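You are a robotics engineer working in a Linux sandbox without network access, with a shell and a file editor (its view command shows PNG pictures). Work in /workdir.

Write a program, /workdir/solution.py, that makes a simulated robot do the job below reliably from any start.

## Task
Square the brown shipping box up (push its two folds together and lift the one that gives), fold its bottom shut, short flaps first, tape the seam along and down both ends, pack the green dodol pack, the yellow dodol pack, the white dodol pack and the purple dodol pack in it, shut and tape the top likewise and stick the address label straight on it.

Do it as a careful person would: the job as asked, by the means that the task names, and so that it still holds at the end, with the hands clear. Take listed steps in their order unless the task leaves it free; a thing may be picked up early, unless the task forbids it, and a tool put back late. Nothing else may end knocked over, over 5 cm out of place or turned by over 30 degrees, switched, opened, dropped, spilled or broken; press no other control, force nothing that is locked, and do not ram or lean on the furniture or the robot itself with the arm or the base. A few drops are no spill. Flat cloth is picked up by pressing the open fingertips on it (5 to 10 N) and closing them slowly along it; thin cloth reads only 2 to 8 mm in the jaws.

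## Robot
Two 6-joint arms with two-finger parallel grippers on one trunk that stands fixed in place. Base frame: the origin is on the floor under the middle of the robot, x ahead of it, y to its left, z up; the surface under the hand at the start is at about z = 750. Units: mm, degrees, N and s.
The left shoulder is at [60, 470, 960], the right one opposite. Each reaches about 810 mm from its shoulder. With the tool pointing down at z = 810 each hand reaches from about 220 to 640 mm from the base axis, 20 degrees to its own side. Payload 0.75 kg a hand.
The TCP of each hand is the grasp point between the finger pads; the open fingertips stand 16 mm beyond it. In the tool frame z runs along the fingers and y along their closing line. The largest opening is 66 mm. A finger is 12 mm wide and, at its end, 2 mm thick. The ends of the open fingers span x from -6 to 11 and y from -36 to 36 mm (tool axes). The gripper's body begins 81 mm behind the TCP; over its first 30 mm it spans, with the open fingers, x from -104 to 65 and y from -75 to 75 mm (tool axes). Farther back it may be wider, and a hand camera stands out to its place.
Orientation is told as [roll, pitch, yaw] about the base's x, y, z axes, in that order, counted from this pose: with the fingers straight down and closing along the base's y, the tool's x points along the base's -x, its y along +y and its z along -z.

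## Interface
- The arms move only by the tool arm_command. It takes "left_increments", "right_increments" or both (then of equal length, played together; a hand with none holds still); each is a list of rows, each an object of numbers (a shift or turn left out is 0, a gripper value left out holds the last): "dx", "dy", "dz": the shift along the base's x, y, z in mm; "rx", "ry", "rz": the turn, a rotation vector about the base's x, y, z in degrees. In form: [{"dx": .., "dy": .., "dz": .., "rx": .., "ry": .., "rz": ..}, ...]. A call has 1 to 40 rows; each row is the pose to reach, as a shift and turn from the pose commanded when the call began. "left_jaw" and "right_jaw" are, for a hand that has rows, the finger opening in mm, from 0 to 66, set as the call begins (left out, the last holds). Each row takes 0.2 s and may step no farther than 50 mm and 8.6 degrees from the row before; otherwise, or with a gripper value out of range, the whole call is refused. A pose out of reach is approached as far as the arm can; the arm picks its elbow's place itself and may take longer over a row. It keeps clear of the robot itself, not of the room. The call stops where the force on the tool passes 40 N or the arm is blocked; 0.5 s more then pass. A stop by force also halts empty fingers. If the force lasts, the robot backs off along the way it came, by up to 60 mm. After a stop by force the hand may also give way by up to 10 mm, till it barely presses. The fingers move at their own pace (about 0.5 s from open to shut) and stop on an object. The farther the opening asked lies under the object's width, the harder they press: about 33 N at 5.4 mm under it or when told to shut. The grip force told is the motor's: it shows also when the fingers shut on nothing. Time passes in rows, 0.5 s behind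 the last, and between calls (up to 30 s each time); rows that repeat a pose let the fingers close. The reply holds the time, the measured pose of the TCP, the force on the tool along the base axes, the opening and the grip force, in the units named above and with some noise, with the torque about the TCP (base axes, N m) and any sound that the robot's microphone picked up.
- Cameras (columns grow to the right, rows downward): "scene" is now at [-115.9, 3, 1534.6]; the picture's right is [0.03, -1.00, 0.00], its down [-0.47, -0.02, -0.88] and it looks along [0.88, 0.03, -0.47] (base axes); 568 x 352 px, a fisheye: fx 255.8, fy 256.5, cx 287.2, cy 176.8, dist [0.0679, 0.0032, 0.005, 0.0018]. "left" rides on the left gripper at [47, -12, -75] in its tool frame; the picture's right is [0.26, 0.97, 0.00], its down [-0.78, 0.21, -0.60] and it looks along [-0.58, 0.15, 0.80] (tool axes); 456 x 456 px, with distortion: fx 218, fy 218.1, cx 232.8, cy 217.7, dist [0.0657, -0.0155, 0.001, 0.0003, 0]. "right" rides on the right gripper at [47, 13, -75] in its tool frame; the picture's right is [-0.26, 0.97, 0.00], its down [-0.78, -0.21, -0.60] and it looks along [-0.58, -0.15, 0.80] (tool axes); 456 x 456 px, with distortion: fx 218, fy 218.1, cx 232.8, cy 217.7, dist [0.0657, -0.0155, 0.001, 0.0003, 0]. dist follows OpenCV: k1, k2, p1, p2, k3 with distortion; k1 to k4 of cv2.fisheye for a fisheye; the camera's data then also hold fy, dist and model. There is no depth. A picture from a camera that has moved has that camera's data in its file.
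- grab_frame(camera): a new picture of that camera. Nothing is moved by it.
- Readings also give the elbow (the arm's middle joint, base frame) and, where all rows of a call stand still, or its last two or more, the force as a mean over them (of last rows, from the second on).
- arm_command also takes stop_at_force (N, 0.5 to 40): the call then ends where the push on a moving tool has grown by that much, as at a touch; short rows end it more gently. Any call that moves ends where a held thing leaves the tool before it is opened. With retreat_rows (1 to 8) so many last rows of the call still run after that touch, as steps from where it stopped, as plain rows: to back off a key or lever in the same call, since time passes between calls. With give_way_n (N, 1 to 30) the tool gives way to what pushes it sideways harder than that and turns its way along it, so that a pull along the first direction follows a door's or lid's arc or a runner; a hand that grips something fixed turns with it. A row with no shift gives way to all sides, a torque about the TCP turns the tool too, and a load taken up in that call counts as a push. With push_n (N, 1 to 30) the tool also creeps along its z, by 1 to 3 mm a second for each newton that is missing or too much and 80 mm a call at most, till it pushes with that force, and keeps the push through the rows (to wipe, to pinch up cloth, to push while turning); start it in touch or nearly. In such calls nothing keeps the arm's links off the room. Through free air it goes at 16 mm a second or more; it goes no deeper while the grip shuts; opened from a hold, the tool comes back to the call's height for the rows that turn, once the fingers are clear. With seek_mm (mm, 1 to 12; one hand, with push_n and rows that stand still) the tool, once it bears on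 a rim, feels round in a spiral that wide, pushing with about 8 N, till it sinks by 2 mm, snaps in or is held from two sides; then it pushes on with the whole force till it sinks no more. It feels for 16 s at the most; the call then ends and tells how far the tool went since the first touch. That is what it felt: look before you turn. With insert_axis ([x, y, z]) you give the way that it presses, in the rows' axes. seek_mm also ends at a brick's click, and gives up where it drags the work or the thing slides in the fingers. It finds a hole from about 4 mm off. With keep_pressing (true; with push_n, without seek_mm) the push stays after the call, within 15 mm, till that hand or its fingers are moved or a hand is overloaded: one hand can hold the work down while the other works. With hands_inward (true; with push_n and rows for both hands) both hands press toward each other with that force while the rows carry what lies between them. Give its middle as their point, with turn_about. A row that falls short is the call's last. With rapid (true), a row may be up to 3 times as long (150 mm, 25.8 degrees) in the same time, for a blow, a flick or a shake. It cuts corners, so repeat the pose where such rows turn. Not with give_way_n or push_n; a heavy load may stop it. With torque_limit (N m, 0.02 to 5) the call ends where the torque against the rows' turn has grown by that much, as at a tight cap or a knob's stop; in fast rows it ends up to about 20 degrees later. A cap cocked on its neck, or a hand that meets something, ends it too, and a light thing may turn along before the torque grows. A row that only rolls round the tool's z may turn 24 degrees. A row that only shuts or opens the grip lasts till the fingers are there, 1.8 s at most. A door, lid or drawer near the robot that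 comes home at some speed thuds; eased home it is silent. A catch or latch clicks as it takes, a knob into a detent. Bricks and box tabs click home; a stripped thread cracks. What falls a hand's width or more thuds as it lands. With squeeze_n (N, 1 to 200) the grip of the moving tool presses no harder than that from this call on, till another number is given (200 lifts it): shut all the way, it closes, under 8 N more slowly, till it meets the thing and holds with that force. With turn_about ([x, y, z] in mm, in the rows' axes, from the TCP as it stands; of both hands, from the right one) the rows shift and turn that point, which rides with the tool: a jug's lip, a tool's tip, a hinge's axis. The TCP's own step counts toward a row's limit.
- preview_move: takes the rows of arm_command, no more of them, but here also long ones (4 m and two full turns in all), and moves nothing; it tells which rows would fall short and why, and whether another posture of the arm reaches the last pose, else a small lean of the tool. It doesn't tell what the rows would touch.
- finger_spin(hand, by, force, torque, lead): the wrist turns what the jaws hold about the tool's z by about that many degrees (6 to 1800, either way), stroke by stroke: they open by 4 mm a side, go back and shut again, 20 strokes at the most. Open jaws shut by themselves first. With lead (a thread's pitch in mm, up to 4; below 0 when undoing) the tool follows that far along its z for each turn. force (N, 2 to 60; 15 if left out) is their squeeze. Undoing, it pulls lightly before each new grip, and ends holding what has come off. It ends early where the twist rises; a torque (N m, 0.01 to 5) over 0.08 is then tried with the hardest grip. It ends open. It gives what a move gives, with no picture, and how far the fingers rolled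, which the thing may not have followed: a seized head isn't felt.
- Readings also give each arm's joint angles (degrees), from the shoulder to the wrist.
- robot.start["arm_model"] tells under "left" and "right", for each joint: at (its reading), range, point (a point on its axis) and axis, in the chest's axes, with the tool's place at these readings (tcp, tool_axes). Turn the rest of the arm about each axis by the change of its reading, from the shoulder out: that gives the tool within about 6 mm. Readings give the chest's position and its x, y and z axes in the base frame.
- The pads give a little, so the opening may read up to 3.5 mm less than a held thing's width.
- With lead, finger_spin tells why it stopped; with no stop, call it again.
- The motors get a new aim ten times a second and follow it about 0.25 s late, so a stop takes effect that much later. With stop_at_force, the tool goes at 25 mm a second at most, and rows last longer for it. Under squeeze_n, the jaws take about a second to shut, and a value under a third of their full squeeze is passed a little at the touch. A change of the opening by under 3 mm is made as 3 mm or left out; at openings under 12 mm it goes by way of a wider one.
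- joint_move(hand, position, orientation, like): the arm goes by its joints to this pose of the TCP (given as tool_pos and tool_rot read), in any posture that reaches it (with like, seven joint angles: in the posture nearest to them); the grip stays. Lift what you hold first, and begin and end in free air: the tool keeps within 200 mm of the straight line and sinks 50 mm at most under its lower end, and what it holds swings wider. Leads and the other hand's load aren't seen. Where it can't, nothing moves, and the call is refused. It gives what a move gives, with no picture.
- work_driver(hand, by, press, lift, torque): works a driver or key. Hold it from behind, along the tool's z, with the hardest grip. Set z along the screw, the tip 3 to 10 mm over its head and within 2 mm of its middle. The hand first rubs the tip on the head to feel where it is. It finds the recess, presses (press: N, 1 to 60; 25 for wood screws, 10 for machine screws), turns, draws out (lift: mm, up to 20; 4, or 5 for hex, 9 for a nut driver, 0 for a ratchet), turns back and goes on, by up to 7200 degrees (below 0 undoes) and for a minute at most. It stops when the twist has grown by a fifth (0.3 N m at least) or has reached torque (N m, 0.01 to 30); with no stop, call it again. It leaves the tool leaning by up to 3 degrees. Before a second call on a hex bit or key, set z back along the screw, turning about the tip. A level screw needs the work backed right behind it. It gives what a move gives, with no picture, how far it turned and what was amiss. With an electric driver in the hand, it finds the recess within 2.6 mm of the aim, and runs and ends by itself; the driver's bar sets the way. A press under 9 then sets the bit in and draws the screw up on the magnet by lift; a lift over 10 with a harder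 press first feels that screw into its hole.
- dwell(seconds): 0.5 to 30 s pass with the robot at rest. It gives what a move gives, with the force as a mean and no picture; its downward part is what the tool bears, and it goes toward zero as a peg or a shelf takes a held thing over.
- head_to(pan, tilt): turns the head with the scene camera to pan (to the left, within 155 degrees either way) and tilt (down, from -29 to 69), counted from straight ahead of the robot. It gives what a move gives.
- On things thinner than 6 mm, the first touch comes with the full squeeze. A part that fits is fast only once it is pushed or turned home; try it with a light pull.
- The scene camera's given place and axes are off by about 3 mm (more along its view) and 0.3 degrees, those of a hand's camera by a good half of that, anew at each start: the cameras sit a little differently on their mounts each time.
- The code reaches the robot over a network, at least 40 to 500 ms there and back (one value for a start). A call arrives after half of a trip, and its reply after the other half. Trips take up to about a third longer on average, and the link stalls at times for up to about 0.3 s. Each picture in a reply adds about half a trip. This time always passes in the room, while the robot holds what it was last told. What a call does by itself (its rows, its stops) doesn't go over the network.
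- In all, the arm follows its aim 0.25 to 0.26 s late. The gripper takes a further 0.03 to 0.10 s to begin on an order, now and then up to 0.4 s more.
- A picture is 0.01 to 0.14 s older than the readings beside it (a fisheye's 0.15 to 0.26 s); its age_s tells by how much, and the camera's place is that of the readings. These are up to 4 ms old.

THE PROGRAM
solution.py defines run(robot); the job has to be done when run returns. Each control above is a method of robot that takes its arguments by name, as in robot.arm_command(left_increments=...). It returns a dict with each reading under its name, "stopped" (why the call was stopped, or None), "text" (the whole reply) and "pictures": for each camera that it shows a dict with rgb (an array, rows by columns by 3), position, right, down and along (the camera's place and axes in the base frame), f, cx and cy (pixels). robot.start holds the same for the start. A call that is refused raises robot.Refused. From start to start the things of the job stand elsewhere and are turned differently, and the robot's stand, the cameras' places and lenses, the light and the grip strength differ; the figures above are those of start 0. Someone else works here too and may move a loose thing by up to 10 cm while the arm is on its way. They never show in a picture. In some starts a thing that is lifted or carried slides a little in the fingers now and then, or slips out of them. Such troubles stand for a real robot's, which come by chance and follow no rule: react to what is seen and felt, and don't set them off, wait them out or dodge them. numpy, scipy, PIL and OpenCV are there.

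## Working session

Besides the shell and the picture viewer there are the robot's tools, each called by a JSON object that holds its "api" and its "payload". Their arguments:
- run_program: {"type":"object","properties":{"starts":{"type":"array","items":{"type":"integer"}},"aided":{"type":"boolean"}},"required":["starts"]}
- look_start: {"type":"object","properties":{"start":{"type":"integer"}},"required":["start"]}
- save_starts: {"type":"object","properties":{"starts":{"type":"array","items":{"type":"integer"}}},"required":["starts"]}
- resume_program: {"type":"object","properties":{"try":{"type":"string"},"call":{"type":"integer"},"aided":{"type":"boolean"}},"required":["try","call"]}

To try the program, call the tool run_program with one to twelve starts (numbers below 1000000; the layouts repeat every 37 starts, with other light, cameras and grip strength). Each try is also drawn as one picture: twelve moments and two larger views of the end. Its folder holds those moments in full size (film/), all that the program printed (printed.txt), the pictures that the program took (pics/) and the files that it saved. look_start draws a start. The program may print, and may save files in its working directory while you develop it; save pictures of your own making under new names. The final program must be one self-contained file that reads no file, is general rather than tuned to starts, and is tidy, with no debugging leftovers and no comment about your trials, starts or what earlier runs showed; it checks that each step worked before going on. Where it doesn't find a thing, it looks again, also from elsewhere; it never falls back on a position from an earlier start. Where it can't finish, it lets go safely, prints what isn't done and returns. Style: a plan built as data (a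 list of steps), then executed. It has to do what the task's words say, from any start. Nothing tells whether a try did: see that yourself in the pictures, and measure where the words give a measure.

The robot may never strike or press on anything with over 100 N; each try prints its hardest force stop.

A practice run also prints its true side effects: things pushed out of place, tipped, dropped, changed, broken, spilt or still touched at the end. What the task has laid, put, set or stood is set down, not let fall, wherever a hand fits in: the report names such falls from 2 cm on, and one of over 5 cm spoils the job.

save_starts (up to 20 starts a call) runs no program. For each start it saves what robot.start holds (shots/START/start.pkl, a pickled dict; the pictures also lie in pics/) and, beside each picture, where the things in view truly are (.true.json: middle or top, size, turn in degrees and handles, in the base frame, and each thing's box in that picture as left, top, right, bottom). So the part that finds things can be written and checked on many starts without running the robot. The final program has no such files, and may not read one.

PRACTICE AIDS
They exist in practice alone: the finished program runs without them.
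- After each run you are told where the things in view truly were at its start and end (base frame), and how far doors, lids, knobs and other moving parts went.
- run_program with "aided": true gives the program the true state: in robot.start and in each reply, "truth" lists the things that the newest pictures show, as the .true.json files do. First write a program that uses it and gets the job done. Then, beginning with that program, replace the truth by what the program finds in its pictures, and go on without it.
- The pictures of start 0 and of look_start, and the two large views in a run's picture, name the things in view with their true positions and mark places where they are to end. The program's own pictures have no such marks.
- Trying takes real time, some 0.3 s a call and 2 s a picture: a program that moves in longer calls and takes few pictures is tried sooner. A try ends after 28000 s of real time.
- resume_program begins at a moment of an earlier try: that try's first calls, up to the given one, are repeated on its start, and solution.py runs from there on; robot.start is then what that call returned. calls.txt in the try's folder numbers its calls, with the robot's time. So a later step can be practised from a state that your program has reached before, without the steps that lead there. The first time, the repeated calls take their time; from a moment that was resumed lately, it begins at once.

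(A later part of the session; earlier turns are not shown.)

```bash
cd /workdir; cat prog/00_head.py prog/10_geometry.py prog/20_shapes.py
```

```text
"""Squares a flat shipping box up, shuts and tapes its bottom, packs it, shuts and tapes its top and labels it."""

import contextlib
import functools
import itertools
import math
import re

import cv2
import numpy as np
from scipy.spatial.transform import Rotation


class Failed(Exception):
    """A step did not work."""


# ---------------------------------------------------------------- geometry (mm, degrees)

X, Y, UP = np.eye(3)
SIDE = {"left": 1.0, "right": -1.0}
OTHER = {"left": "right", "right": "left"}


def vec(*v):
    return np.array(v, float)


def norm(v):
    return math.sqrt(np.dot(v, v))


def unit(v):
    return np.asarray(v, float) / norm(v)


def sin(degrees):
    return math.sin(math.radians(degrees))


def cos(degrees):
    return math.cos(math.radians(degrees))


def atan(y, x):
    return math.degrees(math.atan2(y, x))


def acos(x):
    return math.degrees(math.acos(max(-1.0, min(1.0, x))))


def wrap(degrees, period=360.0):
    return (degrees + period / 2) % period - period / 2


def cross(a, b):
    return vec(a[1] * b[2] - a[2] * b[1], a[2] * b[0] - a[0] * b[2], a[0] * b[1] - a[1] * b[0])


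def from_rotvec(v):
    return cv2.Rodrigues(np.radians(np.asarray(v, float)))[0]


def rotvec(R):
    return np.degrees(cv2.Rodrigues(np.ascontiguousarray(R))[0].ravel())


def rot(axis, degrees):
    return from_rotvec(unit(axis) * degrees)


def pose(R=None, p=None):
    T = np.eye(4)
    if R is not None:
        T[:3, :3] = R
    if p is not None:
        T[:3, 3] = p
    return T


def level(x, y, z, yaw):
    return pose(rot(UP, yaw), (x, y, z))


def small_move(p):
    """The pose of three turns and three shifts."""
    return pose(from_rotvec(p[:3]), p[3:6])


def yaw_of(T):
    return atan(T[1, 0], T[0, 0])


def inv(T):
    return pose(T[:3, :3].T, -T[:3, :3].T @ T[:3, 3])


def apply(T, points):
    return np.asarray(points, float) @ T[:3, :3].T + T[:3, 3]


def shifted(T, d):
    return pose(T[:3, :3], T[:3, 3] + d)


def raised(T, height):
    return shifted(T, UP * height)


def backed(T, distance):
    return shifted(T, -distance * T[:3, 2])


def blend(A, B, t):
    R = from_rotvec(t * rotvec(B[:3, :3] @ A[:3, :3].T)) @ A[:3, :3]
    return pose(R, A[:3, 3] + t * (B[:3, 3] - A[:3, 3]))


def gap(A, B):
    """Distance and angle between two poses."""
    return norm(A[:3, 3] - B[:3, 3]), acos(((A[:3, :3] * B[:3, :3]).sum() - 1) / 2)


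def lean(bearing, tilt):
    """The direction that leans from straight down toward a bearing."""
    return vec(cos(bearing) * sin(tilt), sin(bearing) * sin(tilt), -cos(tilt))


def tool_axes(along, closing):
    """Axes of a tool whose fingers point `along` and close as nearly as can be along `closing`."""
    z = unit(along)
    y = unit(closing - z * np.dot(closing, z))
    return np.column_stack([cross(y, z), y, z])


def touching(R, point, part):
    """The tool pose with axes R that has its point `part` on `point`."""
    return pose(R, point - R @ np.asarray(part, float))


def pushing(place):
    """A place on a path is a pose, or a pose and the force to push with there."""
    return place if isinstance(place, tuple) else (place, np.zeros(3))


def spaced(starts, paths, step, turn):
    """The paths of one or two hands cut into rows of pose and push that keep in step with each other."""
    rows, at = {h: [] for h in paths}, {h: pushing(place) for h, place in starts.items()}
    for i in range(max(map(len, paths.values()))):
        to = {h: pushing(p[min(i, len(p) - 1)]) for h, p in paths.items()}
        n = math.ceil(max(max(*np.divide(gap(at[h][0], to[h][0]), (step, turn)), norm(at[h][1] - to[h][1]) / 3, 1)
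                          for h in paths))
        for h in paths:
            rows[h] += [(blend(at[h][0], to[h][0], k / n), at[h][1] + k / n * (to[h][1] - at[h][1]))
                        for k in range(1, n + 1)]
        at = to
    return rows


def whole(path):
    """A path is a dict of named legs, each a list of places."""
    return [place for leg in path.values() for place in leg]


def along(path, step=30.0, turn=7.0):
    """Closely spaced poses of one path."""
    poses = [pushing(place)[0] for place in path]
    return [T for T, _ in spaced({0: poses[0]}, {0: poses}, step, turn)[0]]


# ---------------------------------------------------------------- arm kinematics

UPPER_ARM, UPPER_ARM_BEND, FOREARM, HAND_LENGTH = 305.9, 11.31, 300.0, 199.8
JOINT_LOW = vec(-175, -104, 22, -175, -105, -175)
JOINT_HIGH = vec(175, 70, 178, 175, 126, 175)
TOOL_DOWN = np.diag([-1.0, 1.0, -1.0])


def turn_zy(a, b):
    """A turn about z, then one about the turned y."""
    ca, sa, cb, sb = cos(a), sin(a), cos(b), sin(b)
    return np.array([[ca * cb, -sa, ca * sb], [sa * cb, ca, sa * sb], [-sb, 0, cb]])


def joint_margin(q):
    return float(min((q - JOINT_LOW).min(), (JOINT_HIGH - q).min()))


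class Chain:
    """The links and the six joints of an arm."""

    def __init__(self, hand):
        self.hand, self.sign, self.shoulder = hand, -SIDE[hand], vec(59.7, 470 * SIDE[hand], 960)

    def forward(self, q):
        """Tool pose, elbow and wrist."""
        s = self.sign
        elbow = self.shoulder + turn_zy(s * q[0], q[1] + UPPER_ARM_BEND)[:, 2] * UPPER_ARM
        R = turn_zy(s * q[0], q[1] + q[2])
        wrist = elbow + R[:, 2] * FOREARM
        R = R @ turn_zy(s * q[3], q[4]) @ turn_zy(s * q[5], 0)
        return pose(R, wrist + R[:, 2] * HAND_LENGTH), elbow, wrist

    def tool(self, q):
        return self.forward(q)[0]

    def postures(self, T):
        """Both wrist postures for a tool pose, within the joints' ranges or not; none if it is too far."""
        s, w = self.sign, T[:3, 3] - T[:3, 2] * HAND_LENGTH - self.shoulder
        d = norm(w)
        if not 60 < d < UPPER_ARM + FOREARM:
            return []
        swing = atan(w[1], w[0])
        q1 = acos(w[2] / d) - acos((UPPER_ARM ** 2 + d * d - FOREARM ** 2) / (2 * UPPER_ARM * d)) - UPPER_ARM_BEND
        q2 = 180 - acos((UPPER_ARM ** 2 + FOREARM ** 2 - d * d) / (2 * UPPER_ARM * FOREARM)) + UPPER_ARM_BEND
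        M = turn_zy(swing, q1 + q2).T @ T[:3, :3]
        a, b, c = atan(M[1, 2], M[0, 2]), acos(M[2, 2]), atan(M[2, 1], -M[2, 0])
        return [vec(s * swing, q1, q2, s * a, b, s * c),
                vec(s * swing, q1, q2, s * wrap(a + 180), -b, s * wrap(c + 180))]

    def nearest(self, T, like):
        return min(self.postures(T), key=lambda q: np.abs(wrap(q - like))[3:].sum(), default=None)

    def follow(self, poses, q, margin=1.5):
        """Joint angles along closely spaced poses from the posture q on; None where the arm cannot follow."""
        course = []
        for T in poses:
            last, q = q, self.nearest(T, q)
            if q is None or joint_margin(q) < margin or np.abs(q - last).max() > 45:
                return None
            course.append(q)
        return course

    def courses(self, path, margin=3.0):
        """The ways in which the joints can take the tool along a path."""
        if not all(self.postures(pushing(place)[0]) for place in path):
            return []
        poses = along(path)
        return [course for q in self.postures(poses[0]) for course in [self.follow(poses, q, margin)] if course]

    def torques(self, q, load, push, tip):
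        """What each joint bears (N m) with a held `load` (kg, middle) while the tool's point `tip` pushes."""
        T, elbow, wrist = self.forward(q)
        s, shoulder = self.sign, self.shoulder
        pitch, forearm = rot(UP, s * q[0])[:, 1], unit(wrist - elbow)
        axes = np.array([s * UP, pitch, pitch, s * forearm, rot(forearm, s * q[3]) @ pitch, s * T[:3, 2]])
        origins = np.array([shoulder, shoulder, elbow, wrist, wrist, wrist])
        torques, weight = np.zeros(6), -9.81 * UP
        for force, at, joints in ((0.8 * weight, shoulder + 0.75 * (elbow - shoulder), 2),
                                  (0.75 * weight, elbow + 0.55 * (wrist - elbow), 3),
                                  (0.9 * weight, apply(T, (-8, 0, -120)), 6),
                                  (load[0] * weight, apply(T, load[1]), 6), (-push, apply(T, tip), 6)):
            torques[:joints] += (axes[:joints] * np.cross((at - origins[:joints]) / 1000, force)).sum(1)
        return torques

    def clearance(self, course, points, obstacles, needed=-math.inf):
        """How near the points of the hand, and the forearm, come to the obstacles; gives up once below `needed`."""
        least = math.inf
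        for q in course:
            T, elbow, wrist = self.forward(q)
            least = min(least, obstacles.clearance(apply(T, points)),
                        obstacles.clearance(np.linspace(elbow, wrist, 12), 90) - 32)
            if least < needed:
                break
        return least


# ---------------------------------------------------------------- shapes of the things and of the robot

class Solids:
    """Blocks and cylinders (round about their own z), each with middle, axes, half sizes and colour."""

    def __init__(self, middles, axes, sizes, colours, rounds=None):
        self.middles, self.axes = np.reshape(middles, (-1, 3)), np.reshape(axes, (-1, 3, 3))
        self.sizes, self.colours = np.reshape(sizes, (-1, 3)), list(colours)
        self.rounds = np.zeros(len(self.colours), bool) if rounds is None else np.array(rounds, bool)

    def __add__(self, other):
        return Solids(np.r_[self.middles, other.middles], np.r_[self.axes, other.axes], np.r_[self.sizes, other.sizes],
                      self.colours + other.colours, np.r_[self.rounds, other.rounds])

    def __getitem__(self, index):
        return Solids(self.middles[index], self.axes[index], self.sizes[index], np.array(self.colours)[index],
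                      self.rounds[index])

    def at(self, T):
        return Solids(apply(T, self.middles), T[:3, :3] @ self.axes, self.sizes, self.colours, self.rounds)

    def grown(self, by):
        return Solids(self.middles, self.axes, self.sizes + by, self.colours, self.rounds)

    def place(self, index, local):
        """Points given as fractions of the half sizes of the solids `index`."""
        return self.middles[index] + np.einsum("nij,nj->ni", self.axes[index], local * self.sizes[index])

    def points(self, pitch=16.0):
        """Points all over the surfaces."""
        index, local = [], []
        for i, size in enumerate(self.sizes):
            grid = np.array(list(itertools.product(*(np.linspace(-1, 1, math.ceil(2 * s / pitch) + 1) for s in size))))
            grid = grid[np.abs(grid).max(1) == 1]
            if self.rounds[i]:
                grid[:, :2] /= np.maximum(np.hypot(grid[:, 0], grid[:, 1]), 1)[:, None]
            index += [i] * len(grid)
            local.append(grid)
        return self.place(index, np.concatenate(local))

    def distance(self, points):
        """From each point to the nearest solid; below zero inside."""
        local = np.abs((points - self.middles[:, None]) @ self.axes)
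        local[self.rounds, :, 0] = np.hypot(local[self.rounds, :, 0], local[self.rounds, :, 1])
        local[self.rounds, :, 1] = 0
        d = local - self.sizes[:, None]
        return (np.sqrt((np.maximum(d, 0) ** 2).sum(-1)) + np.minimum(d.max(-1), 0)).min(0, initial=np.inf)

    def clearance(self, points, enough=60.0):
        """The least distance of any of the points, counted up to `enough`."""
        low, high = points.min(0) - enough, points.max(0) + enough
        extent = np.einsum("pij,pj->pi", np.abs(self.axes), self.sizes)
        near = ((self.middles + extent > low) & (self.middles - extent < high)).all(1)
        return min(enough, self[near].distance(points).min()) if near.any() else enough

    def hits(self, origin, rays):
        """How far each ray goes till it meets each solid (rays by solids); infinite where it misses."""
        o = ((origin - self.middles)[:, None] @ self.axes)
        d = rays @ self.axes
        d[np.abs(d) < 1e-9] = 1e-9
        a, b = (-self.sizes[:, None] - o) / d, (self.sizes[:, None] - o) / d
        near, far = np.minimum(a, b).max(-1), np.maximum(a, b).min(-1)
        for i in np.flatnonzero(self.rounds):
            slope, half = (d[i, :, :2] ** 2).sum(1), d[i, :, :2] @ o[i, 0, :2]
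            root = half ** 2 - slope * (o[i, 0, :2] @ o[i, 0, :2] - self.sizes[i, 0] ** 2)
            near[i] = np.where(root > 0, np.maximum(near[i], (-half - np.sqrt(np.abs(root))) / slope), np.inf)
            far[i] = np.minimum(far[i], (-half + np.sqrt(np.abs(root))) / slope)
        return np.where((near <= far) & (near > 0), near, np.inf).T


def block(colour, low, high):
    return Solids(np.add(low, high) / 2, np.eye(3), np.subtract(high, low) / 2, [colour])


def cylinder(colour, x, y, radius, low, high):
    return Solids((x, y, (low + high) / 2), np.eye(3), (radius, radius, (high - low) / 2), [colour], [True])


def link(start, end, radius):
    axes = tool_axes(end - start, cross(end - start, vec(0.01, 0.02, 1)))
    return Solids((start + end) / 2, axes, (radius, radius, norm(end - start) / 2 + radius / 2), ["robot"], [True])


NOTHING = Solids([], [], [], [])
BENCH_Z, DECK_Z = 750.0, 834.0
BENCH = block("bench", (220, -1500, 700), (1200, 900, BENCH_Z))
STAND = (block("deck", (-300, -620, 700), (180, 620, DECK_Z)) + block("robot", (-300, -60, 700), (-190, 60, 1600))
         + cylinder("robot", 60, 470, 65, 800, 1000) + cylinder("robot", 60, -470, 65, 800, 1000))

# The hand, in the tool's frame. Its fingers taper to a thin tip.
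TIP = vec(3.5, 0, 16)
HAND_BODY = (block("robot", (-30, -75, -105), (15, 75, -75)) + block("robot", (30, -34, -97), (65, 34, -68))
             + block("robot", (-104, -25, -140), (-40, 25, -81)) + block("robot", (-40, -35, -215), (35, 35, -105)))
HAND_BODY_POINTS = HAND_BODY.points()
FINGER_LEVELS = (16, 8, 0, -10, -20, -30, -42, -55, -68)
CAMERA_IN_TOOL = {hand: pose(tool_axes(vec(-0.58, 0.15 * s, 0.8), vec(-0.78, 0.21 * s, -0.6)), (47, -12.5 * s, -75))
                  for hand, s in SIDE.items()}


def finger_section(z):
    """Least x, greatest x and thickness of a finger at this z of the tool."""
    return (np.interp(-z, (-16, 52), (-4, -32)), np.interp(-z, (-16, 52), (11, 31)),
            np.interp(-z, (-16, 30, 55), (2, 20, 25)))


def hand_points(opening):
    fingers = [(x, s * (opening / 2 + y), z) for z in FINGER_LEVELS for low, high, thick in [finger_section(z)]
               for x in np.linspace(low, high, 2 if z > 0 else 4) for y in (0, thick) for s in (-1, 1)]
    return np.r_[fingers, HAND_BODY_POINTS]


def hand_solids(opening):
    solids = HAND_BODY
    for outer, inner in zip(FINGER_LEVELS, FINGER_LEVELS[1:]):
        low, high, thick = finger_section(inner)
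        solids = (solids + block("robot", (low, opening / 2, inner), (high, opening / 2 + thick, outer))
                  + block("robot", (low, -opening / 2 - thick, inner), (high, -opening / 2, outer)))
    return solids


# The box: four walls and eight flaps. Standing, its x runs along the seam, away from the robot.
LENGTH, WIDTH, BOARD, FLAP, SLOT = 220.0, 160.0, 3.5, 81.0, 3.0
RIGHT, NEAR, LEFT, FAR = range(4)
HALF_HEIGHT, OUTWARD = vec(48, 44, 48, 44), np.array([-Y, -X, Y, X])
OPEN, SHUT = np.zeros(4), np.full(4, 90.0)


def box_solids(square, lower, upper):
    """The box about its middle. `square` is 90 once it is squared up; a flap is at 0 in line with its wall."""
    across, outward = vec(-cos(square), sin(square), 0), vec(sin(square), cos(square), 0)
    normal = np.array([-Y, -outward, Y, outward])
    middle = np.array([-across * WIDTH, -X * LENGTH, across * WIDTH, X * LENGTH]) / 2 + normal * BOARD / 2
    lengthwise, up = np.array([X, across, X, across]), np.tile(UP, (4, 1))
    half, thin = vec(LENGTH, WIDTH, LENGTH, WIDTH) / 2, np.full(4, BOARD / 2)
    middles, axes, sizes = [middle], [np.stack([lengthwise, up, normal], -1)], [np.c_[half, HALF_HEIGHT, thin]]
    for flaps, sign in ((lower, -1), (upper, 1)):
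        t = np.radians(flaps)[:, None]
        out, face = sign * up * np.cos(t) - normal * np.sin(t), normal * np.cos(t) + sign * up * np.sin(t)
        middles.append(middle + sign * up * HALF_HEIGHT[:, None] + out * FLAP / 2 + (face - normal) * BOARD / 2)
        axes.append(np.stack([lengthwise, out, face], -1))
        sizes.append(np.c_[half - SLOT, np.full(4, FLAP / 2), thin])
    return Solids(np.concatenate(middles), np.concatenate(axes), np.concatenate(sizes), ["card"] * 12)


class Box:
    """The box's stance ("lying", "bottom up" or "upright"), its place on the bench and how it is folded.

    Lying, the x of its place runs from the left fold to the right one; standing, `flaps` are the upper ones.
    """

    def __init__(self, stance, place, square=90.0, flaps=OPEN):
        self.stance, self.place, self.square, self.flaps = stance, place, square, np.array(flaps, float)

    def but(self, **changes):
        return Box(**dict(vars(self), **changes))

    def bent(self, change):
        return self.but(square=self.square + change[0], flaps=self.flaps + change[1:])

    def sprung(self, walls, angles):
        """The box with the flaps of these walls at any of these angles."""
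        choices = [angles if wall in walls else [angle] for wall, angle in enumerate(self.flaps)]
        return [self.but(flaps=flaps) for flaps in itertools.product(*choices)]

    @property
    def looseness(self):
        """How far the walls and the upper flaps may have moved unseen."""
        walls = self.stance != "upright" and self.square > 5 and self.flaps.min() < 70
        return 0.01 + np.r_[5 * walls, 8 * (self.flaps < 70) * (self.stance != "lying")]

    @property
    def frame(self):
        """Its middle in the frame of its place."""
        if self.stance == "lying":
            return pose(np.column_stack([-X, UP, Y]), UP * (BOARD + WIDTH / 2 * sin(self.square)))
        return pose(None, UP * (HALF_HEIGHT[0] + (FLAP if self.stance == "bottom up" else 2)))

    @property
    def middle(self):
        return self.place @ self.frame

    @property
    def lid(self):
        """The middle of the upper face, once that is shut."""
        return raised(self.middle, HALF_HEIGHT[0] + BOARD)

    def body(self):
        return box_solids(self.square, SHUT if self.stance == "upright" else OPEN, self.flaps)

    def shape(self):
        return self.body().at(self.frame)

    def solids(self):
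        return self.body().at(self.middle)


# A pack, the feeder and the gun have their frames on the bench under their middles; x is along the long side of a
# pack, into the feeder from its label's side, and toward the gun's roller.
PACK_SIZE = vec(85, 48, 36)
PACK_COLOURS = ("green", "yellow", "white", "purple")
FEEDER = block("slate", (-59, -60, 0), (59, 60, 74.5))
LABEL = block("white", (-45, -30, -0.2), (45, 30, 0.2))
LABEL_POINTS = LABEL.grown(vec(-6, -6, 0)).points(8)
LABEL_ON_FEEDER = pose(None, (-37, 0, 75))
GUN = (cylinder("red", 35.5, 8, 36, 5, 55) + cylinder("tape", 35.5, 8, 54.5, 5, 53)
       + block("red", (-153, -28.8, 11), (-22, -7.2, 47)) + cylinder("black", 141, -50, 11, 4, 55)
       + block("steel", (-38, -38, 0), (130, 0, 3)) + block("steel", (85, -38, 0), (130, -22, 53)))
ROLLER = vec(141, -50, 29)
SHAPES = {colour: block(colour, PACK_SIZE * (-0.5, -0.5, 0), PACK_SIZE * (0.5, 0.5, 1)) for colour in PACK_COLOURS}
SHAPES.update(feeder=FEEDER + LABEL.at(LABEL_ON_FEEDER), gun=GUN, label=LABEL)
MASSES = dict(dict.fromkeys(PACK_COLOURS, 0.15), gun=0.4)
```

```bash
cd /workdir; cat prog/30_arms.py prog/50_world.py
```

```text
# ---------------------------------------------------------------- moving soft arms accurately

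SAG = vec(1.0, 0.19, 0.10, 0.7, 0.4, 1.5)
FRICTION = vec(0.19, 0.62, 0.25, 0.24, 0.33, 0.30)
FRICTION_PER_LOAD = vec(0, 0.07, 0.11, 0, 0, 0)
ROW_KEYS = ("dx", "dy", "dz", "rx", "ry", "rz")
REST, WORKING = vec(-10, -15, 85, 0, 95, 0), vec(35, 20, 85, 0, 75, 35)
NO_LOAD = (0.0, np.zeros(3))
WIDE_OPEN = 66.0


class Arm(Chain):
    """One arm: its calibration, what it holds, what it was last told and the joint angles it truly has."""

    def __init__(self, hand, reply):
        super().__init__(hand)
        self.nominal, self.offsets, self.mount = Chain(hand), np.zeros(6), np.eye(4)
        self.holds, self.in_hand, self.held, self.load = None, np.eye(4), None, NO_LOAD
        self.push, self.tip = np.zeros(3), TIP
        self.heading, self.bias = np.zeros(6), np.zeros((2, 6))
        self.read(reply)
        self.told, self.aim_q = self.read_T, self.q

    def read(self, reply):
        R = Rotation.from_euler("xyz", reply[self.hand + "_tool_rot"], degrees=True).as_matrix()
        self.read_T = pose(R @ TOOL_DOWN, reply[self.hand + "_tool_pos"])
        self.read_q = self.solve_reading(self.read_T, np.delete(np.array(reply[self.hand + "_joint angles"], float), 2))
        self.opening = reply[self.hand + "_gripper_width"]

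    def solve_reading(self, T, joints):
        q = self.nominal.nearest(T, joints)
        return q if q is not None and np.abs(q - joints).max() < 1.5 else joints

    def adjust(self, offsets, shift, mount):
        """Sets the calibration. The readings are about right in the middle of the work space, but for `shift`."""
        self.aim_q = self.aim_q + offsets - self.offsets
        self.offsets, self.mount = offsets, mount
        drift = self.nominal.tool(WORKING + offsets)[:3, 3] - self.nominal.tool(WORKING)[:3, 3]
        self.shoulder = self.nominal.shoulder - drift + shift

    @property
    def q(self):
        return self.read_q + self.offsets

    @property
    def T(self):
        return self.tool(self.q)

    @property
    def aim(self):
        return self.tool(self.aim_q)

    def solids(self, q=None):
        T, elbow, wrist = self.forward(self.q if q is None else q)
        return hand_solids(self.opening).at(T) + link(elbow, wrist, 32) + link(self.shoulder, elbow, 36)

    def points(self):
        """Points of the hand and of what it holds, in the tool's frame."""
        return np.r_[hand_points(self.opening), self.held.points() if self.held else np.zeros((0, 3))]

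    def hold(self, name, in_hand=None):
        """Notes what the hand holds, if anything, and its pose in the tool's frame."""
        self.holds, self.in_hand, self.held, self.load = name, in_hand, None, NO_LOAD
        if name:
            self.held = SHAPES[name].at(in_hand)
            self.load = (MASSES.get(name, 0.0), self.held.middles[0])

    def best_path(self, paths, points, obstacles, needed):
        """The path that keeps best clear of obstacles, limits and a straight wrist, and its first posture; or None."""
        found = []
        for rank, path in enumerate(paths):
            for course in self.courses(whole(path)):
                ease = min(15, *map(joint_margin, course)) + min(20, *(abs(q[4]) for q in course))
                found.append((ease - rank - np.abs(course[0] - self.aim_q).sum() / 50, path, course))
        best = (-math.inf, None)
        for ease, path, course in sorted(found, key=lambda option: -option[0]):
            if ease + 20 > best[0]:
                room = self.clearance(course, points, obstacles, needed)
                if room >= needed and ease + min(room, 20) > best[0]:
                    best = (ease + min(room, 20), (path, course[0]))
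        return best[1]

    def order(self, q, push):
        """The pose to tell the robot so that the joints come to rest at q, sag and friction allowed for."""
        self.heading = np.clip(self.heading + 2.5 * (q - self.aim_q), -1, 1)
        self.aim_q, self.push = q, push
        torques = self.torques(q, self.load, push, self.tip)
        told = q - self.offsets - SAG * torques + self.heading * (FRICTION + FRICTION_PER_LOAD * np.abs(torques))
        told += (self.bias[0] * (1 - self.heading) + self.bias[1] * (1 + self.heading)) / 2
        return self.nominal.tool(np.clip(told, JOINT_LOW - (0, 0, 3, 0, 0, 0) + 0.5, JOINT_HIGH - 0.5))

    def ways_out(self, q, obstacles, margin):
        """Straight moves from a posture into free air that come no nearer to anything; the shortest first."""
        T, points = self.tool(q), self.points()
        nearest = self.clearance([q], points, obstacles)
        found = [[]] if nearest >= margin else []
        home = unit((self.shoulder - T[:3, 3]) * (1, 1, 0))
        for back, up, homeward in ((0, 50, 0), (50, 0, 0), (0, 0, 60), (40, 60, 0), (0, 120, 0), (110, 0, 0),
                                   (0, 100, 70), (0, 200, 0), (0, 180, 140)):
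            course = self.follow(along([T, shifted(backed(T, back), UP * up + home * homeward)], 15), q)
            if (course and self.clearance(course[-1:], points, obstacles) >= margin
                    and self.clearance(course, points, obstacles) >= min(nearest, margin) - 2):
                found.append(course)
        return found

    def free_course(self, goal, obstacles, margin):
        """Joint angles that lead to a posture clear of the obstacles, or None."""
        start, points, rng = self.aim_q, self.points(), np.random.default_rng(0)
        outs, ins = self.ways_out(start, obstacles, margin), self.ways_out(goal, obstacles, margin)
        pairs = sorted(itertools.product(range(len(outs)), range(len(ins))), key=sum)
        tries = [(i, j, None) for i, j in pairs[:12]] + [(i, j, REST) for i, j in pairs[:6]]
        tries += [(i, j, None) for i, j in pairs[12:]]
        tries += [(*pairs[rng.integers(len(pairs))], (start + goal) / 2 + rng.normal((-10, -15, 0, 0, 0, 0), 25))
                  for _ in range(150 if pairs else 0)]
        for i, j, via in tries:
            if via is not None and joint_margin(via) < 3:
                continue
            stops = [([start] + outs[i])[-1]] + ([] if via is None else [via]) + [([goal] + ins[j])[-1]]
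            middle = [q for a, b in zip(stops, stops[1:]) for q in joint_line(a, b)]
            if self.clearance(middle[1::2] + middle[::2], points, obstacles, margin - 1) >= margin - 1:
                return outs[i] + middle + ([goal] + ins[j])[-2::-1]
        return None


def joint_line(a, b):
    """Closely spaced joint angles from one posture to another."""
    turn = np.abs(b - a)
    steps = max(turn @ vec(11, 10, 8, 3.5, 3.5, 1.5) / 45, turn[3:].sum() / 9, 1)
    return list(np.linspace(a, b, math.ceil(steps) + 1)[1:])


class Body:
    """Both arms, moved in true coordinates."""

    def __init__(self, robot):
        self.robot, self.reply = robot, robot.start
        self.arms = {hand: Arm(hand, robot.start) for hand in SIDE}
        self.sounds = []

    def __getitem__(self, hand):
        return self.arms[hand]

    def call(self, name, **arguments):
        try:
            self.reply = getattr(self.robot, name)(**arguments)
        except self.robot.Refused as refusal:
            raise Failed(f"the robot refused a move: {refusal}") from None
        for arm in self.arms.values():
            arm.read(self.reply)
        self.sounds += [line for line in self.reply["text"].split("\n") if "heard" in line]
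        return self.reply["stopped"]

    def wait(self, seconds):
        for left in np.arange(seconds, 0, -30.0):
            self.call("dwell", seconds=min(left, 30))

    def send(self, told, jaws=None, **options):
        """Plays told poses. After a stop the arms take their place as their aim, and the move counts as failed."""
        rows = spaced({h: self[h].told for h in told}, told, 48, 8.3)
        for k in range(0, len(next(iter(rows.values()))), 40):
            arguments = dict(options, **{h + "_jaw": float(opening) for h, opening in (jaws or {}).items()})
            for hand, places in rows.items():
                A, poses = self[hand].told, [T for T, _ in places[k:k + 40]]
                arguments[hand + "_increments"] = [
                    dict(zip(ROW_KEYS, map(float, np.r_[B[:3, 3] - A[:3, 3], rotvec(B[:3, :3] @ A[:3, :3].T)])))
                    for B in poses]
                self[hand].told = poses[-1]
            stopped = self.call("arm_command", **arguments)
            stopped = stopped or next(iter(re.findall(r"the arm would meet [^;]*|out of reach", self.reply["text"])[-1:]), None)
            if stopped:
                for hand in rows:
                    self.swing(hand, self[hand].q)
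                raise Failed(f"a move was stopped: {stopped}")

    def go(self, paths, jaws=None, step=36.0, turn=7.0, hold=0, **options):
        """Moves one or both hands along straight lines through the given places."""
        rows = spaced({h: (self[h].aim, self[h].push) for h in paths}, paths, step, turn)
        rows = {h: places + places[-1:] * hold for h, places in rows.items()}
        solved = {h: self[h].follow([T for T, _ in places], self[h].aim_q, 1) for h, places in rows.items()}
        for hand, course in solved.items():
            if course is None:
                raise Failed(f"the {hand} hand cannot follow a path to {rows[hand][-1][0][:3, 3].round()}")
        self.send({h: [self[h].order(q, push) for q, (_, push) in zip(solved[h], rows[h])] for h in rows},
                  jaws, **options)

    def play(self, paths, *legs, **options):
        """Moves one or both hands along these legs of their paths."""
        self.go({hand: [place for leg in legs for place in path[leg]] for hand, path in paths.items()}, **options)

    def expect(self, hands, tolerance, trouble):
        """Checks that hands in touch with something got where they were sent."""
        if any(gap(self[hand].T, self[hand].aim)[0] > tolerance for hand in hands):
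            raise Failed(trouble)

    def grip(self, hand, opening, squeeze=200):
        self.send({hand: [self[hand].told] * 2}, {hand: opening}, squeeze_n=squeeze)
        return self[hand].opening

    def swing(self, hand, q):
        """Goes by the joints; this also makes the told pose known exactly."""
        arm = self[hand]
        arm.aim_q = arm.q
        arm.told = arm.order(q, np.zeros(3))
        angles = Rotation.from_matrix(arm.told[:3, :3] @ TOOL_DOWN).as_euler("xyz", degrees=True)
        return self.call("joint_move", hand=hand, position=arm.told[:3, 3].tolist(), orientation=angles.tolist(),
                         like=np.insert(q, 2, 0).tolist())

    def travel(self, hand, goal, obstacles):
        """Takes a hand through free air to a posture."""
        arm, other = self[hand], self[OTHER[hand]]
        obstacles = obstacles + other.solids().grown(8) + (other.held.at(other.T) if other.held else NOTHING)
        for margin in (25, 12):
            course = arm.free_course(goal, obstacles, margin)
            if course:
                break
        else:
            raise Failed(f"no free way for the {hand} hand to {arm.tool(goal)[:3, 3].round()}")
        # Rows cannot lead through a straight wrist, so that part goes by the joints, a few steps at a time.
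        straight = [min(abs(a[4]), abs(b[4])) < 9 or a[4] * b[4] < 0 for a, b in zip([arm.aim_q] + course, course)]
        for by_joints, part in itertools.groupby(zip(straight, course), key=lambda pair: pair[0]):
            part = [q for _, q in part]
            if not by_joints:
                self.send({hand: [arm.order(q, np.zeros(3)) for q in part]})
            elif any(self.swing(hand, q) for q in part[::-4][::-1]):
                self.swing(hand, arm.q)
                raise Failed(f"the {hand} hand was stopped on its way")
        self.settle(hand)

    def settle(self, *hands):
        """After a move in free air: learns from what error remains, for the moves to come."""
        for hand in hands:
            arm = self[hand]
            if gap(arm.T, arm.aim)[0] > 14 or np.abs(arm.aim_q - arm.q).max() > 25:
                self.swing(hand, arm.q)
                raise Failed(f"the {hand} hand did not get to its place")
            arm.bias += 0.5 * np.clip(arm.aim_q - arm.q, -0.5, 0.5) * [arm.heading < -0.8, arm.heading > 0.8]


# ---------------------------------------------------------------- what the robot knows of the bench

WHOLE_BENCH, WHOLE_DECK, BENCH_DEPTH = (vec(490, -150, BENCH_Z), 560.0), (vec(0, 0, DECK_Z), 360.0), 460.0
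MAP_PITCH = 3.0
BENCH_MAP = np.stack(np.meshgrid(np.arange(180, 740, MAP_PITCH), np.arange(-750, 500, MAP_PITCH), BENCH_Z,
                                 indexing="ij"), -1)[:, :, 0]
HEAD = {"pan": -12, "tilt": 52}
YAWS = dict({colour: np.arange(0, 180, 15) for colour in PACK_COLOURS},
            feeder=np.arange(-60, 61, 12), gun=np.arange(-180, 180, 12))


class World(Body):
    """The robot with its cameras, and where it last saw the things."""

    def __init__(self, robot):
        super().__init__(robot)
        start = {camera: View(picture) for camera, picture in robot.start["pictures"].items()}
        self.gains = {camera: view.gains for camera, view in start.items()}
        self.in_tool = {hand: inv(self[hand].read_T) @ start[hand].T for hand in SIDE}
        self.head_mount = np.eye(4)
        self.box, self.box_may_be, self.places, self.shapes = None, [], {}, dict(SHAPES)
        self.near_edge, self.bare, self.walls, self.station = None, None, STAND, None

    @property
    def room(self):
        return self.walls + BENCH

    @property
    def bounds(self):
        """The room for work in which the fingertips may touch the bench."""
        return self.walls + BENCH.grown(-12)

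    def look(self, camera):
        view = View(self.robot.grab_frame(camera=camera)["pictures"][camera], self.gains[camera])
        self.gains[camera], view.camera, view.given = view.gains, camera, view.T
        if camera in SIDE:
            view.read_q = self[camera].solve_reading(view.given @ inv(self.in_tool[camera]), self[camera].read_q)
        self.place_camera(view)
        view.hidden = (view.covered(self["left"].solids() + self["right"].solids()) > 0.1).astype(np.float32)
        return view

    def place_camera(self, view):
        if view.camera in SIDE:
            arm = self[view.camera]
            view.T = arm.tool(view.read_q + arm.offsets) @ self.in_tool[arm.hand] @ arm.mount
        else:
            view.T = view.given @ self.head_mount

    def things(self, *but):
        """The solids of all things that stand on the bench, but for the named ones."""
        solids = self.box.solids() if self.box and "box" not in but else NOTHING
        for name, place in self.places.items():
            if name not in but + (self["left"].holds, self["right"].holds):
                solids = solids + self.shapes[name].at(place)
        return solids

    def go_to(self, hand, goal):
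        arm, other = self[hand], self[OTHER[hand]]
        if arm.clearance([goal], arm.points(), other.solids()) < 6:
            if other.push.any() or other.holds:
                raise Failed("the hands are in each other's way")
            self.rest(other.hand)
        self.travel(hand, goal, self.things() + self.room)

    def rest(self, *hands):
        for hand in hands:
            if np.abs(self[hand].aim_q - REST).max() > 5:
                self.go_to(hand, REST)

    def viewpoint(self, hand, target, distance, side=None):
        """The nearest posture from which a hand's camera looks down on a point; from that side, if one is given."""
        arm, found = self[hand], []
        tilts, side = ((25, 40, 55), arm.shoulder - target) if side is None else ((42, 52, 32), side)
        obstacles = self.things() + self.room + self[OTHER[hand]].solids()
        for tilt, aside, roll in itertools.product(tilts, (0, -25, 25, -50, 50), (0, 60, -60, 120, -120, 180)):
            eye = target + lean(atan(side[1], side[0]) + aside, 180 - tilt) * distance
            for q in arm.postures(camera_pose(arm, eye, target, roll)):
                if joint_margin(q) > 6 and arm.clearance([q], arm.points(), obstacles) > 26:
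                    found.append((15 * tilts.index(tilt) + abs(aside) / 2 + np.abs(q - arm.q).sum() / 8, q))
        if not found:
            raise Failed(f"the {hand} camera cannot get a view of {target.round()}")
        return min(found, key=lambda pair: pair[0])[1]

    def look_at(self, hand, *where):
        self.go_to(hand, self.viewpoint(hand, *where))
        return self.look(hand)

    def viewings(self, near, views):
        """The given pictures; then one with the free arms out of the way; then one from a hand."""
        yield views or [self.look("scene")]
        free = [hand for hand in SIDE if not self[hand].push.any()]
        self.rest(*free)
        yield [self.look("scene")]
        for hand in sorted(free, key=lambda h: norm(self[h].shoulder - near))[:1]:
            yield [self.look_at(hand, near, 380)]

    def seek(self, name, guesses, views):
        """Finds a thing near its last place, else anywhere. A guess is a shape, its looseness, last place and yaws.

        Gives the number of the guess that fits best, the place and the changes of its creases.
        """
        last = guesses[0][2]
        anywhere = [WHOLE_BENCH] + [WHOLE_DECK] * (name in PACK_COLOURS)
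        areas = anywhere if last is None else [None]
        for views in self.viewings(WHOLE_BENCH[0] if last is None else last[:3, 3], views):
            for area in areas:
                found = [locate(views, shaped, loose, area or (place[:3, 3], 130.0), yaws, self.things(name), self.room)
                         for shaped, loose, place, yaws in guesses]
                best = int(np.argmax([score for score, *_ in found]))
                if found[best][0]:
                    return best, *found[best][1:]
            areas = [None] * (last is not None) + anywhere
        raise Failed(f"cannot find the {name}")

    def find(self, name, *views):
        guess = (lambda _: self.shapes[name], np.zeros(0), self.places.get(name), YAWS[name])
        self.places[name] = self.seek(name, [guess], views)[1]

    def find_box(self, *views, like=()):
        """Finds the box as it was last, or like one of the given ones, and measures its loose creases."""
        boxes = list(like) or [self.box]
        guesses = [(lambda change, box=box: box.bent(change).shape(), box.looseness, box.place,
                    np.arange(-45, 46, 9) + (-90 if box.place is None else yaw_of(box.place))) for box in boxes]
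        best, place, change = self.seek("box", guesses, views)
        self.box = boxes[best].bent(change).but(place=place)
        return self.box

    def find_in_hand(self, hand, *views):
        """Measures how a held thing has slid and pivoted between the fingers."""
        arm = self[hand]
        numbers, counts = fit_edges(views, lambda p: arm.held.at(arm.T @ small_move(p)), np.zeros(6),
                                    (1.5, 8, 1.5, 5, 1, 5), self.things() + self.room, (16, 8, 4, 2))
        expected, fitting = counts.sum(0)
        if fitting < max(10, 0.3 * expected):
            raise Failed(f"cannot see how the {arm.holds} lies in the hand")
        arm.hold(arm.holds, small_move(numbers) @ arm.in_hand)

    def handy(self, paths, opening, name):
        """A hand that has room and reach for one of these paths."""
        for needed, hand in itertools.product((15, 4), ("right", "left")):
            if self[hand].best_path(paths, hand_points(opening), self.things(name) + self.bounds, needed):
                return hand
        raise Failed(f"neither hand has room and reach at the {name}")

    def approach(self, hand, paths, opening=None, but="box", also=NOTHING):
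        """Takes a hand to the start of the best path, unless it is near there; gives the path and whether it moved."""
        arm = self[hand]
        points = hand_points(arm.opening if opening is None else opening)
        found = arm.best_path(paths, points, self.things(but) + self.bounds + also, 1)
        if not found:
            raise Failed(f"the {hand} hand has no room or no reach at the {but}")
        path, q = found
        if opening is not None and abs(arm.opening - opening) > 2:
            self.grip(hand, opening)
        far = gap(arm.aim, arm.tool(q))[0] > 18 or np.abs(q - arm.aim_q).max() > 25
        if far:
            self.go_to(hand, q)
        return path, far

    def reach(self, name, paths_for, openings):
        """Approaches a thing with one or both hands and looks again from there, till it stays where it was."""
        for looks in range(5):
            found = {hand: self.approach(hand, paths_for(hand), opening, name) for hand, opening in openings.items()}
            if looks and not any(far for _, far in found.values()):
                return {hand: path for hand, (path, _) in found.items()}
            views = [self.look(hand) for hand in openings]
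            if name == "box":
                self.find_box(self.look("scene"), *views)
            else:
                self.find(name, *views)
        raise Failed(f"cannot keep track of the {name}")

    def find_bench(self, view):
        """Maps where the bench is bare, or bears one of the known things, and finds its near edge."""
        known = cv2.dilate(view.covered(self.things()), np.ones((5, 5)))
        blue, known = (sample(image, view.project(BENCH_MAP)) > 0.5 for image in (view.likeness("bench"), known))
        if blue.mean() < 0.1:
            raise Failed("cannot see the bench")
        x, y = BENCH_MAP[..., 0], BENCH_MAP[..., 1]
        self.near_edge, left_edge = x[blue.mean(1) > 0.25].min(), y[:, blue.mean(0) > 0.2].max()
        bare = cv2.medianBlur(np.uint8(blue | known), 5) * (x > self.near_edge) * (y < left_edge)
        self.bare = cv2.distanceTransform(bare, cv2.DIST_L2, 5) * MAP_PITCH
        self.walls = STAND + block("wall", (self.near_edge + BENCH_DEPTH, -1500, 700), (1200, 900, 1100))

    def bare_round(self, points):
        """How far round each point the bench is free of unknown things."""
        return sample(self.bare, (points - BENCH_MAP[0, 0])[..., 1::-1] / MAP_PITCH)


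def survey(world):
    """Takes the arms out of the way and finds all things."""
    world.call("head_to", **HEAD)
    for hand in SIDE:
        world.swing(hand, world[hand].q)
        world.travel(hand, REST, world.room + block("unknown", (220, -900, 700), (800, 600, 840)))
    view = world.look("scene")
    world.find_bench(view)
    world.find_box(view, like=[Box("lying", None, square=2.0)])
    for name in ("feeder", "gun", "green", "purple", "yellow", "white"):
        world.find(name, view)


def calibration_postures(world, arm, count):
    """Postures as unlike each other as can be from which a hand's camera sees the flat box."""
    rng, found, target = np.random.default_rng(1), [], world.box.place[:3, 3]
    obstacles, points = world.things() + world.room, hand_points(WIDE_OPEN)
    for _ in range(1500):
        eye = rng.uniform((200, -120, 950), (600, 420, 1200)) * (1, SIDE[arm.hand], 1)
        if 290 < norm(eye - target) < 600 and unit(eye - target)[2] > 0.5:
            found += [q for q in arm.postures(camera_pose(arm, eye, target, rng.uniform(-180, 180)))[:1]
                      if joint_margin(q) > 8 and q[4] > 20 and abs(q[3]) < 110
                      and arm.clearance([q], points, obstacles) > 55]
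    chosen = found[:1]
    while 0 < len(chosen) < count:
        chosen.append(max(found, key=lambda q: min(norm((q - c) * (2, 2, 2, 1, 1.5, 0.5)) for c in chosen)))
    return sorted(chosen, key=lambda q: q[5])


def fit_calibration(world, views):
    """Fits the arms' errors, the cameras' mounts and the things' places to the outlines in all pictures."""
    shapes = [world.box.shape()] + [world.shapes[name] for name in world.places]
    places = [world.box.place] + list(world.places.values())
    arm_spread = [1, 1, 1, 1.5, 1.5, 1.5] + [2.5] * 3 + [0.17, 0.17, 0.17, 1.7, 1.7, 3.5]
    spread = np.r_[0.3, 0.3, 0.3, 3, 3, 6, arm_spread * 2, [10, 10, 2] * len(places)]

    def cameras(numbers):
        world.head_mount = small_move(numbers[:6])
        for arm, own in zip(world.arms.values(), numbers[6:36].reshape(2, -1)):
            arm.adjust(own[:6], own[6:9], small_move(own[9:]))
        for view in views:
            world.place_camera(view)

    def moved(numbers):
        return [slid(place, own) for place, own in zip(places, numbers[36:].reshape(-1, 3))]

    def model(numbers):
        return sum((shape.at(place) for shape, place in zip(shapes, moved(numbers))), NOTHING)

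    numbers, _ = fit_edges(views, lambda p: shapes[0].at(moved(p)[0]), np.zeros(39), spread[:39],
                           world.things("box") + BENCH, (40, 20, 10, 5), cameras)
    numbers, counts = fit_edges(views, model, np.zeros(len(spread)), spread, BENCH, (6, 3, 1.5), cameras,
                                np.r_[numbers, np.tile(numbers[36:], len(places) - 1)])
    world.box.place, *others = moved(numbers)
    world.places = dict(zip(world.places, others))
    return counts[:, 1] / np.maximum(counts[:, 0], 1)


def calibrate(world):
    """Measures how far the arms and cameras truly lie from their readings."""
    world.rest(*SIDE)
    views = [world.look("scene")]
    world.find_box(*views)
    for hand in SIDE:
        for q in calibration_postures(world, world[hand], 8):
            world.go_to(hand, q)
            views.append(world.look(hand))
        world.rest(hand)
    views.append(world.look("scene"))
    fits = fit_calibration(world, views)
    if np.sort(fits)[2] < 0.5 or min(fits[0], fits[-1]) < 0.6:
        raise Failed("the pictures of the flat box do not agree")
    world.find_bench(views[-1])
```

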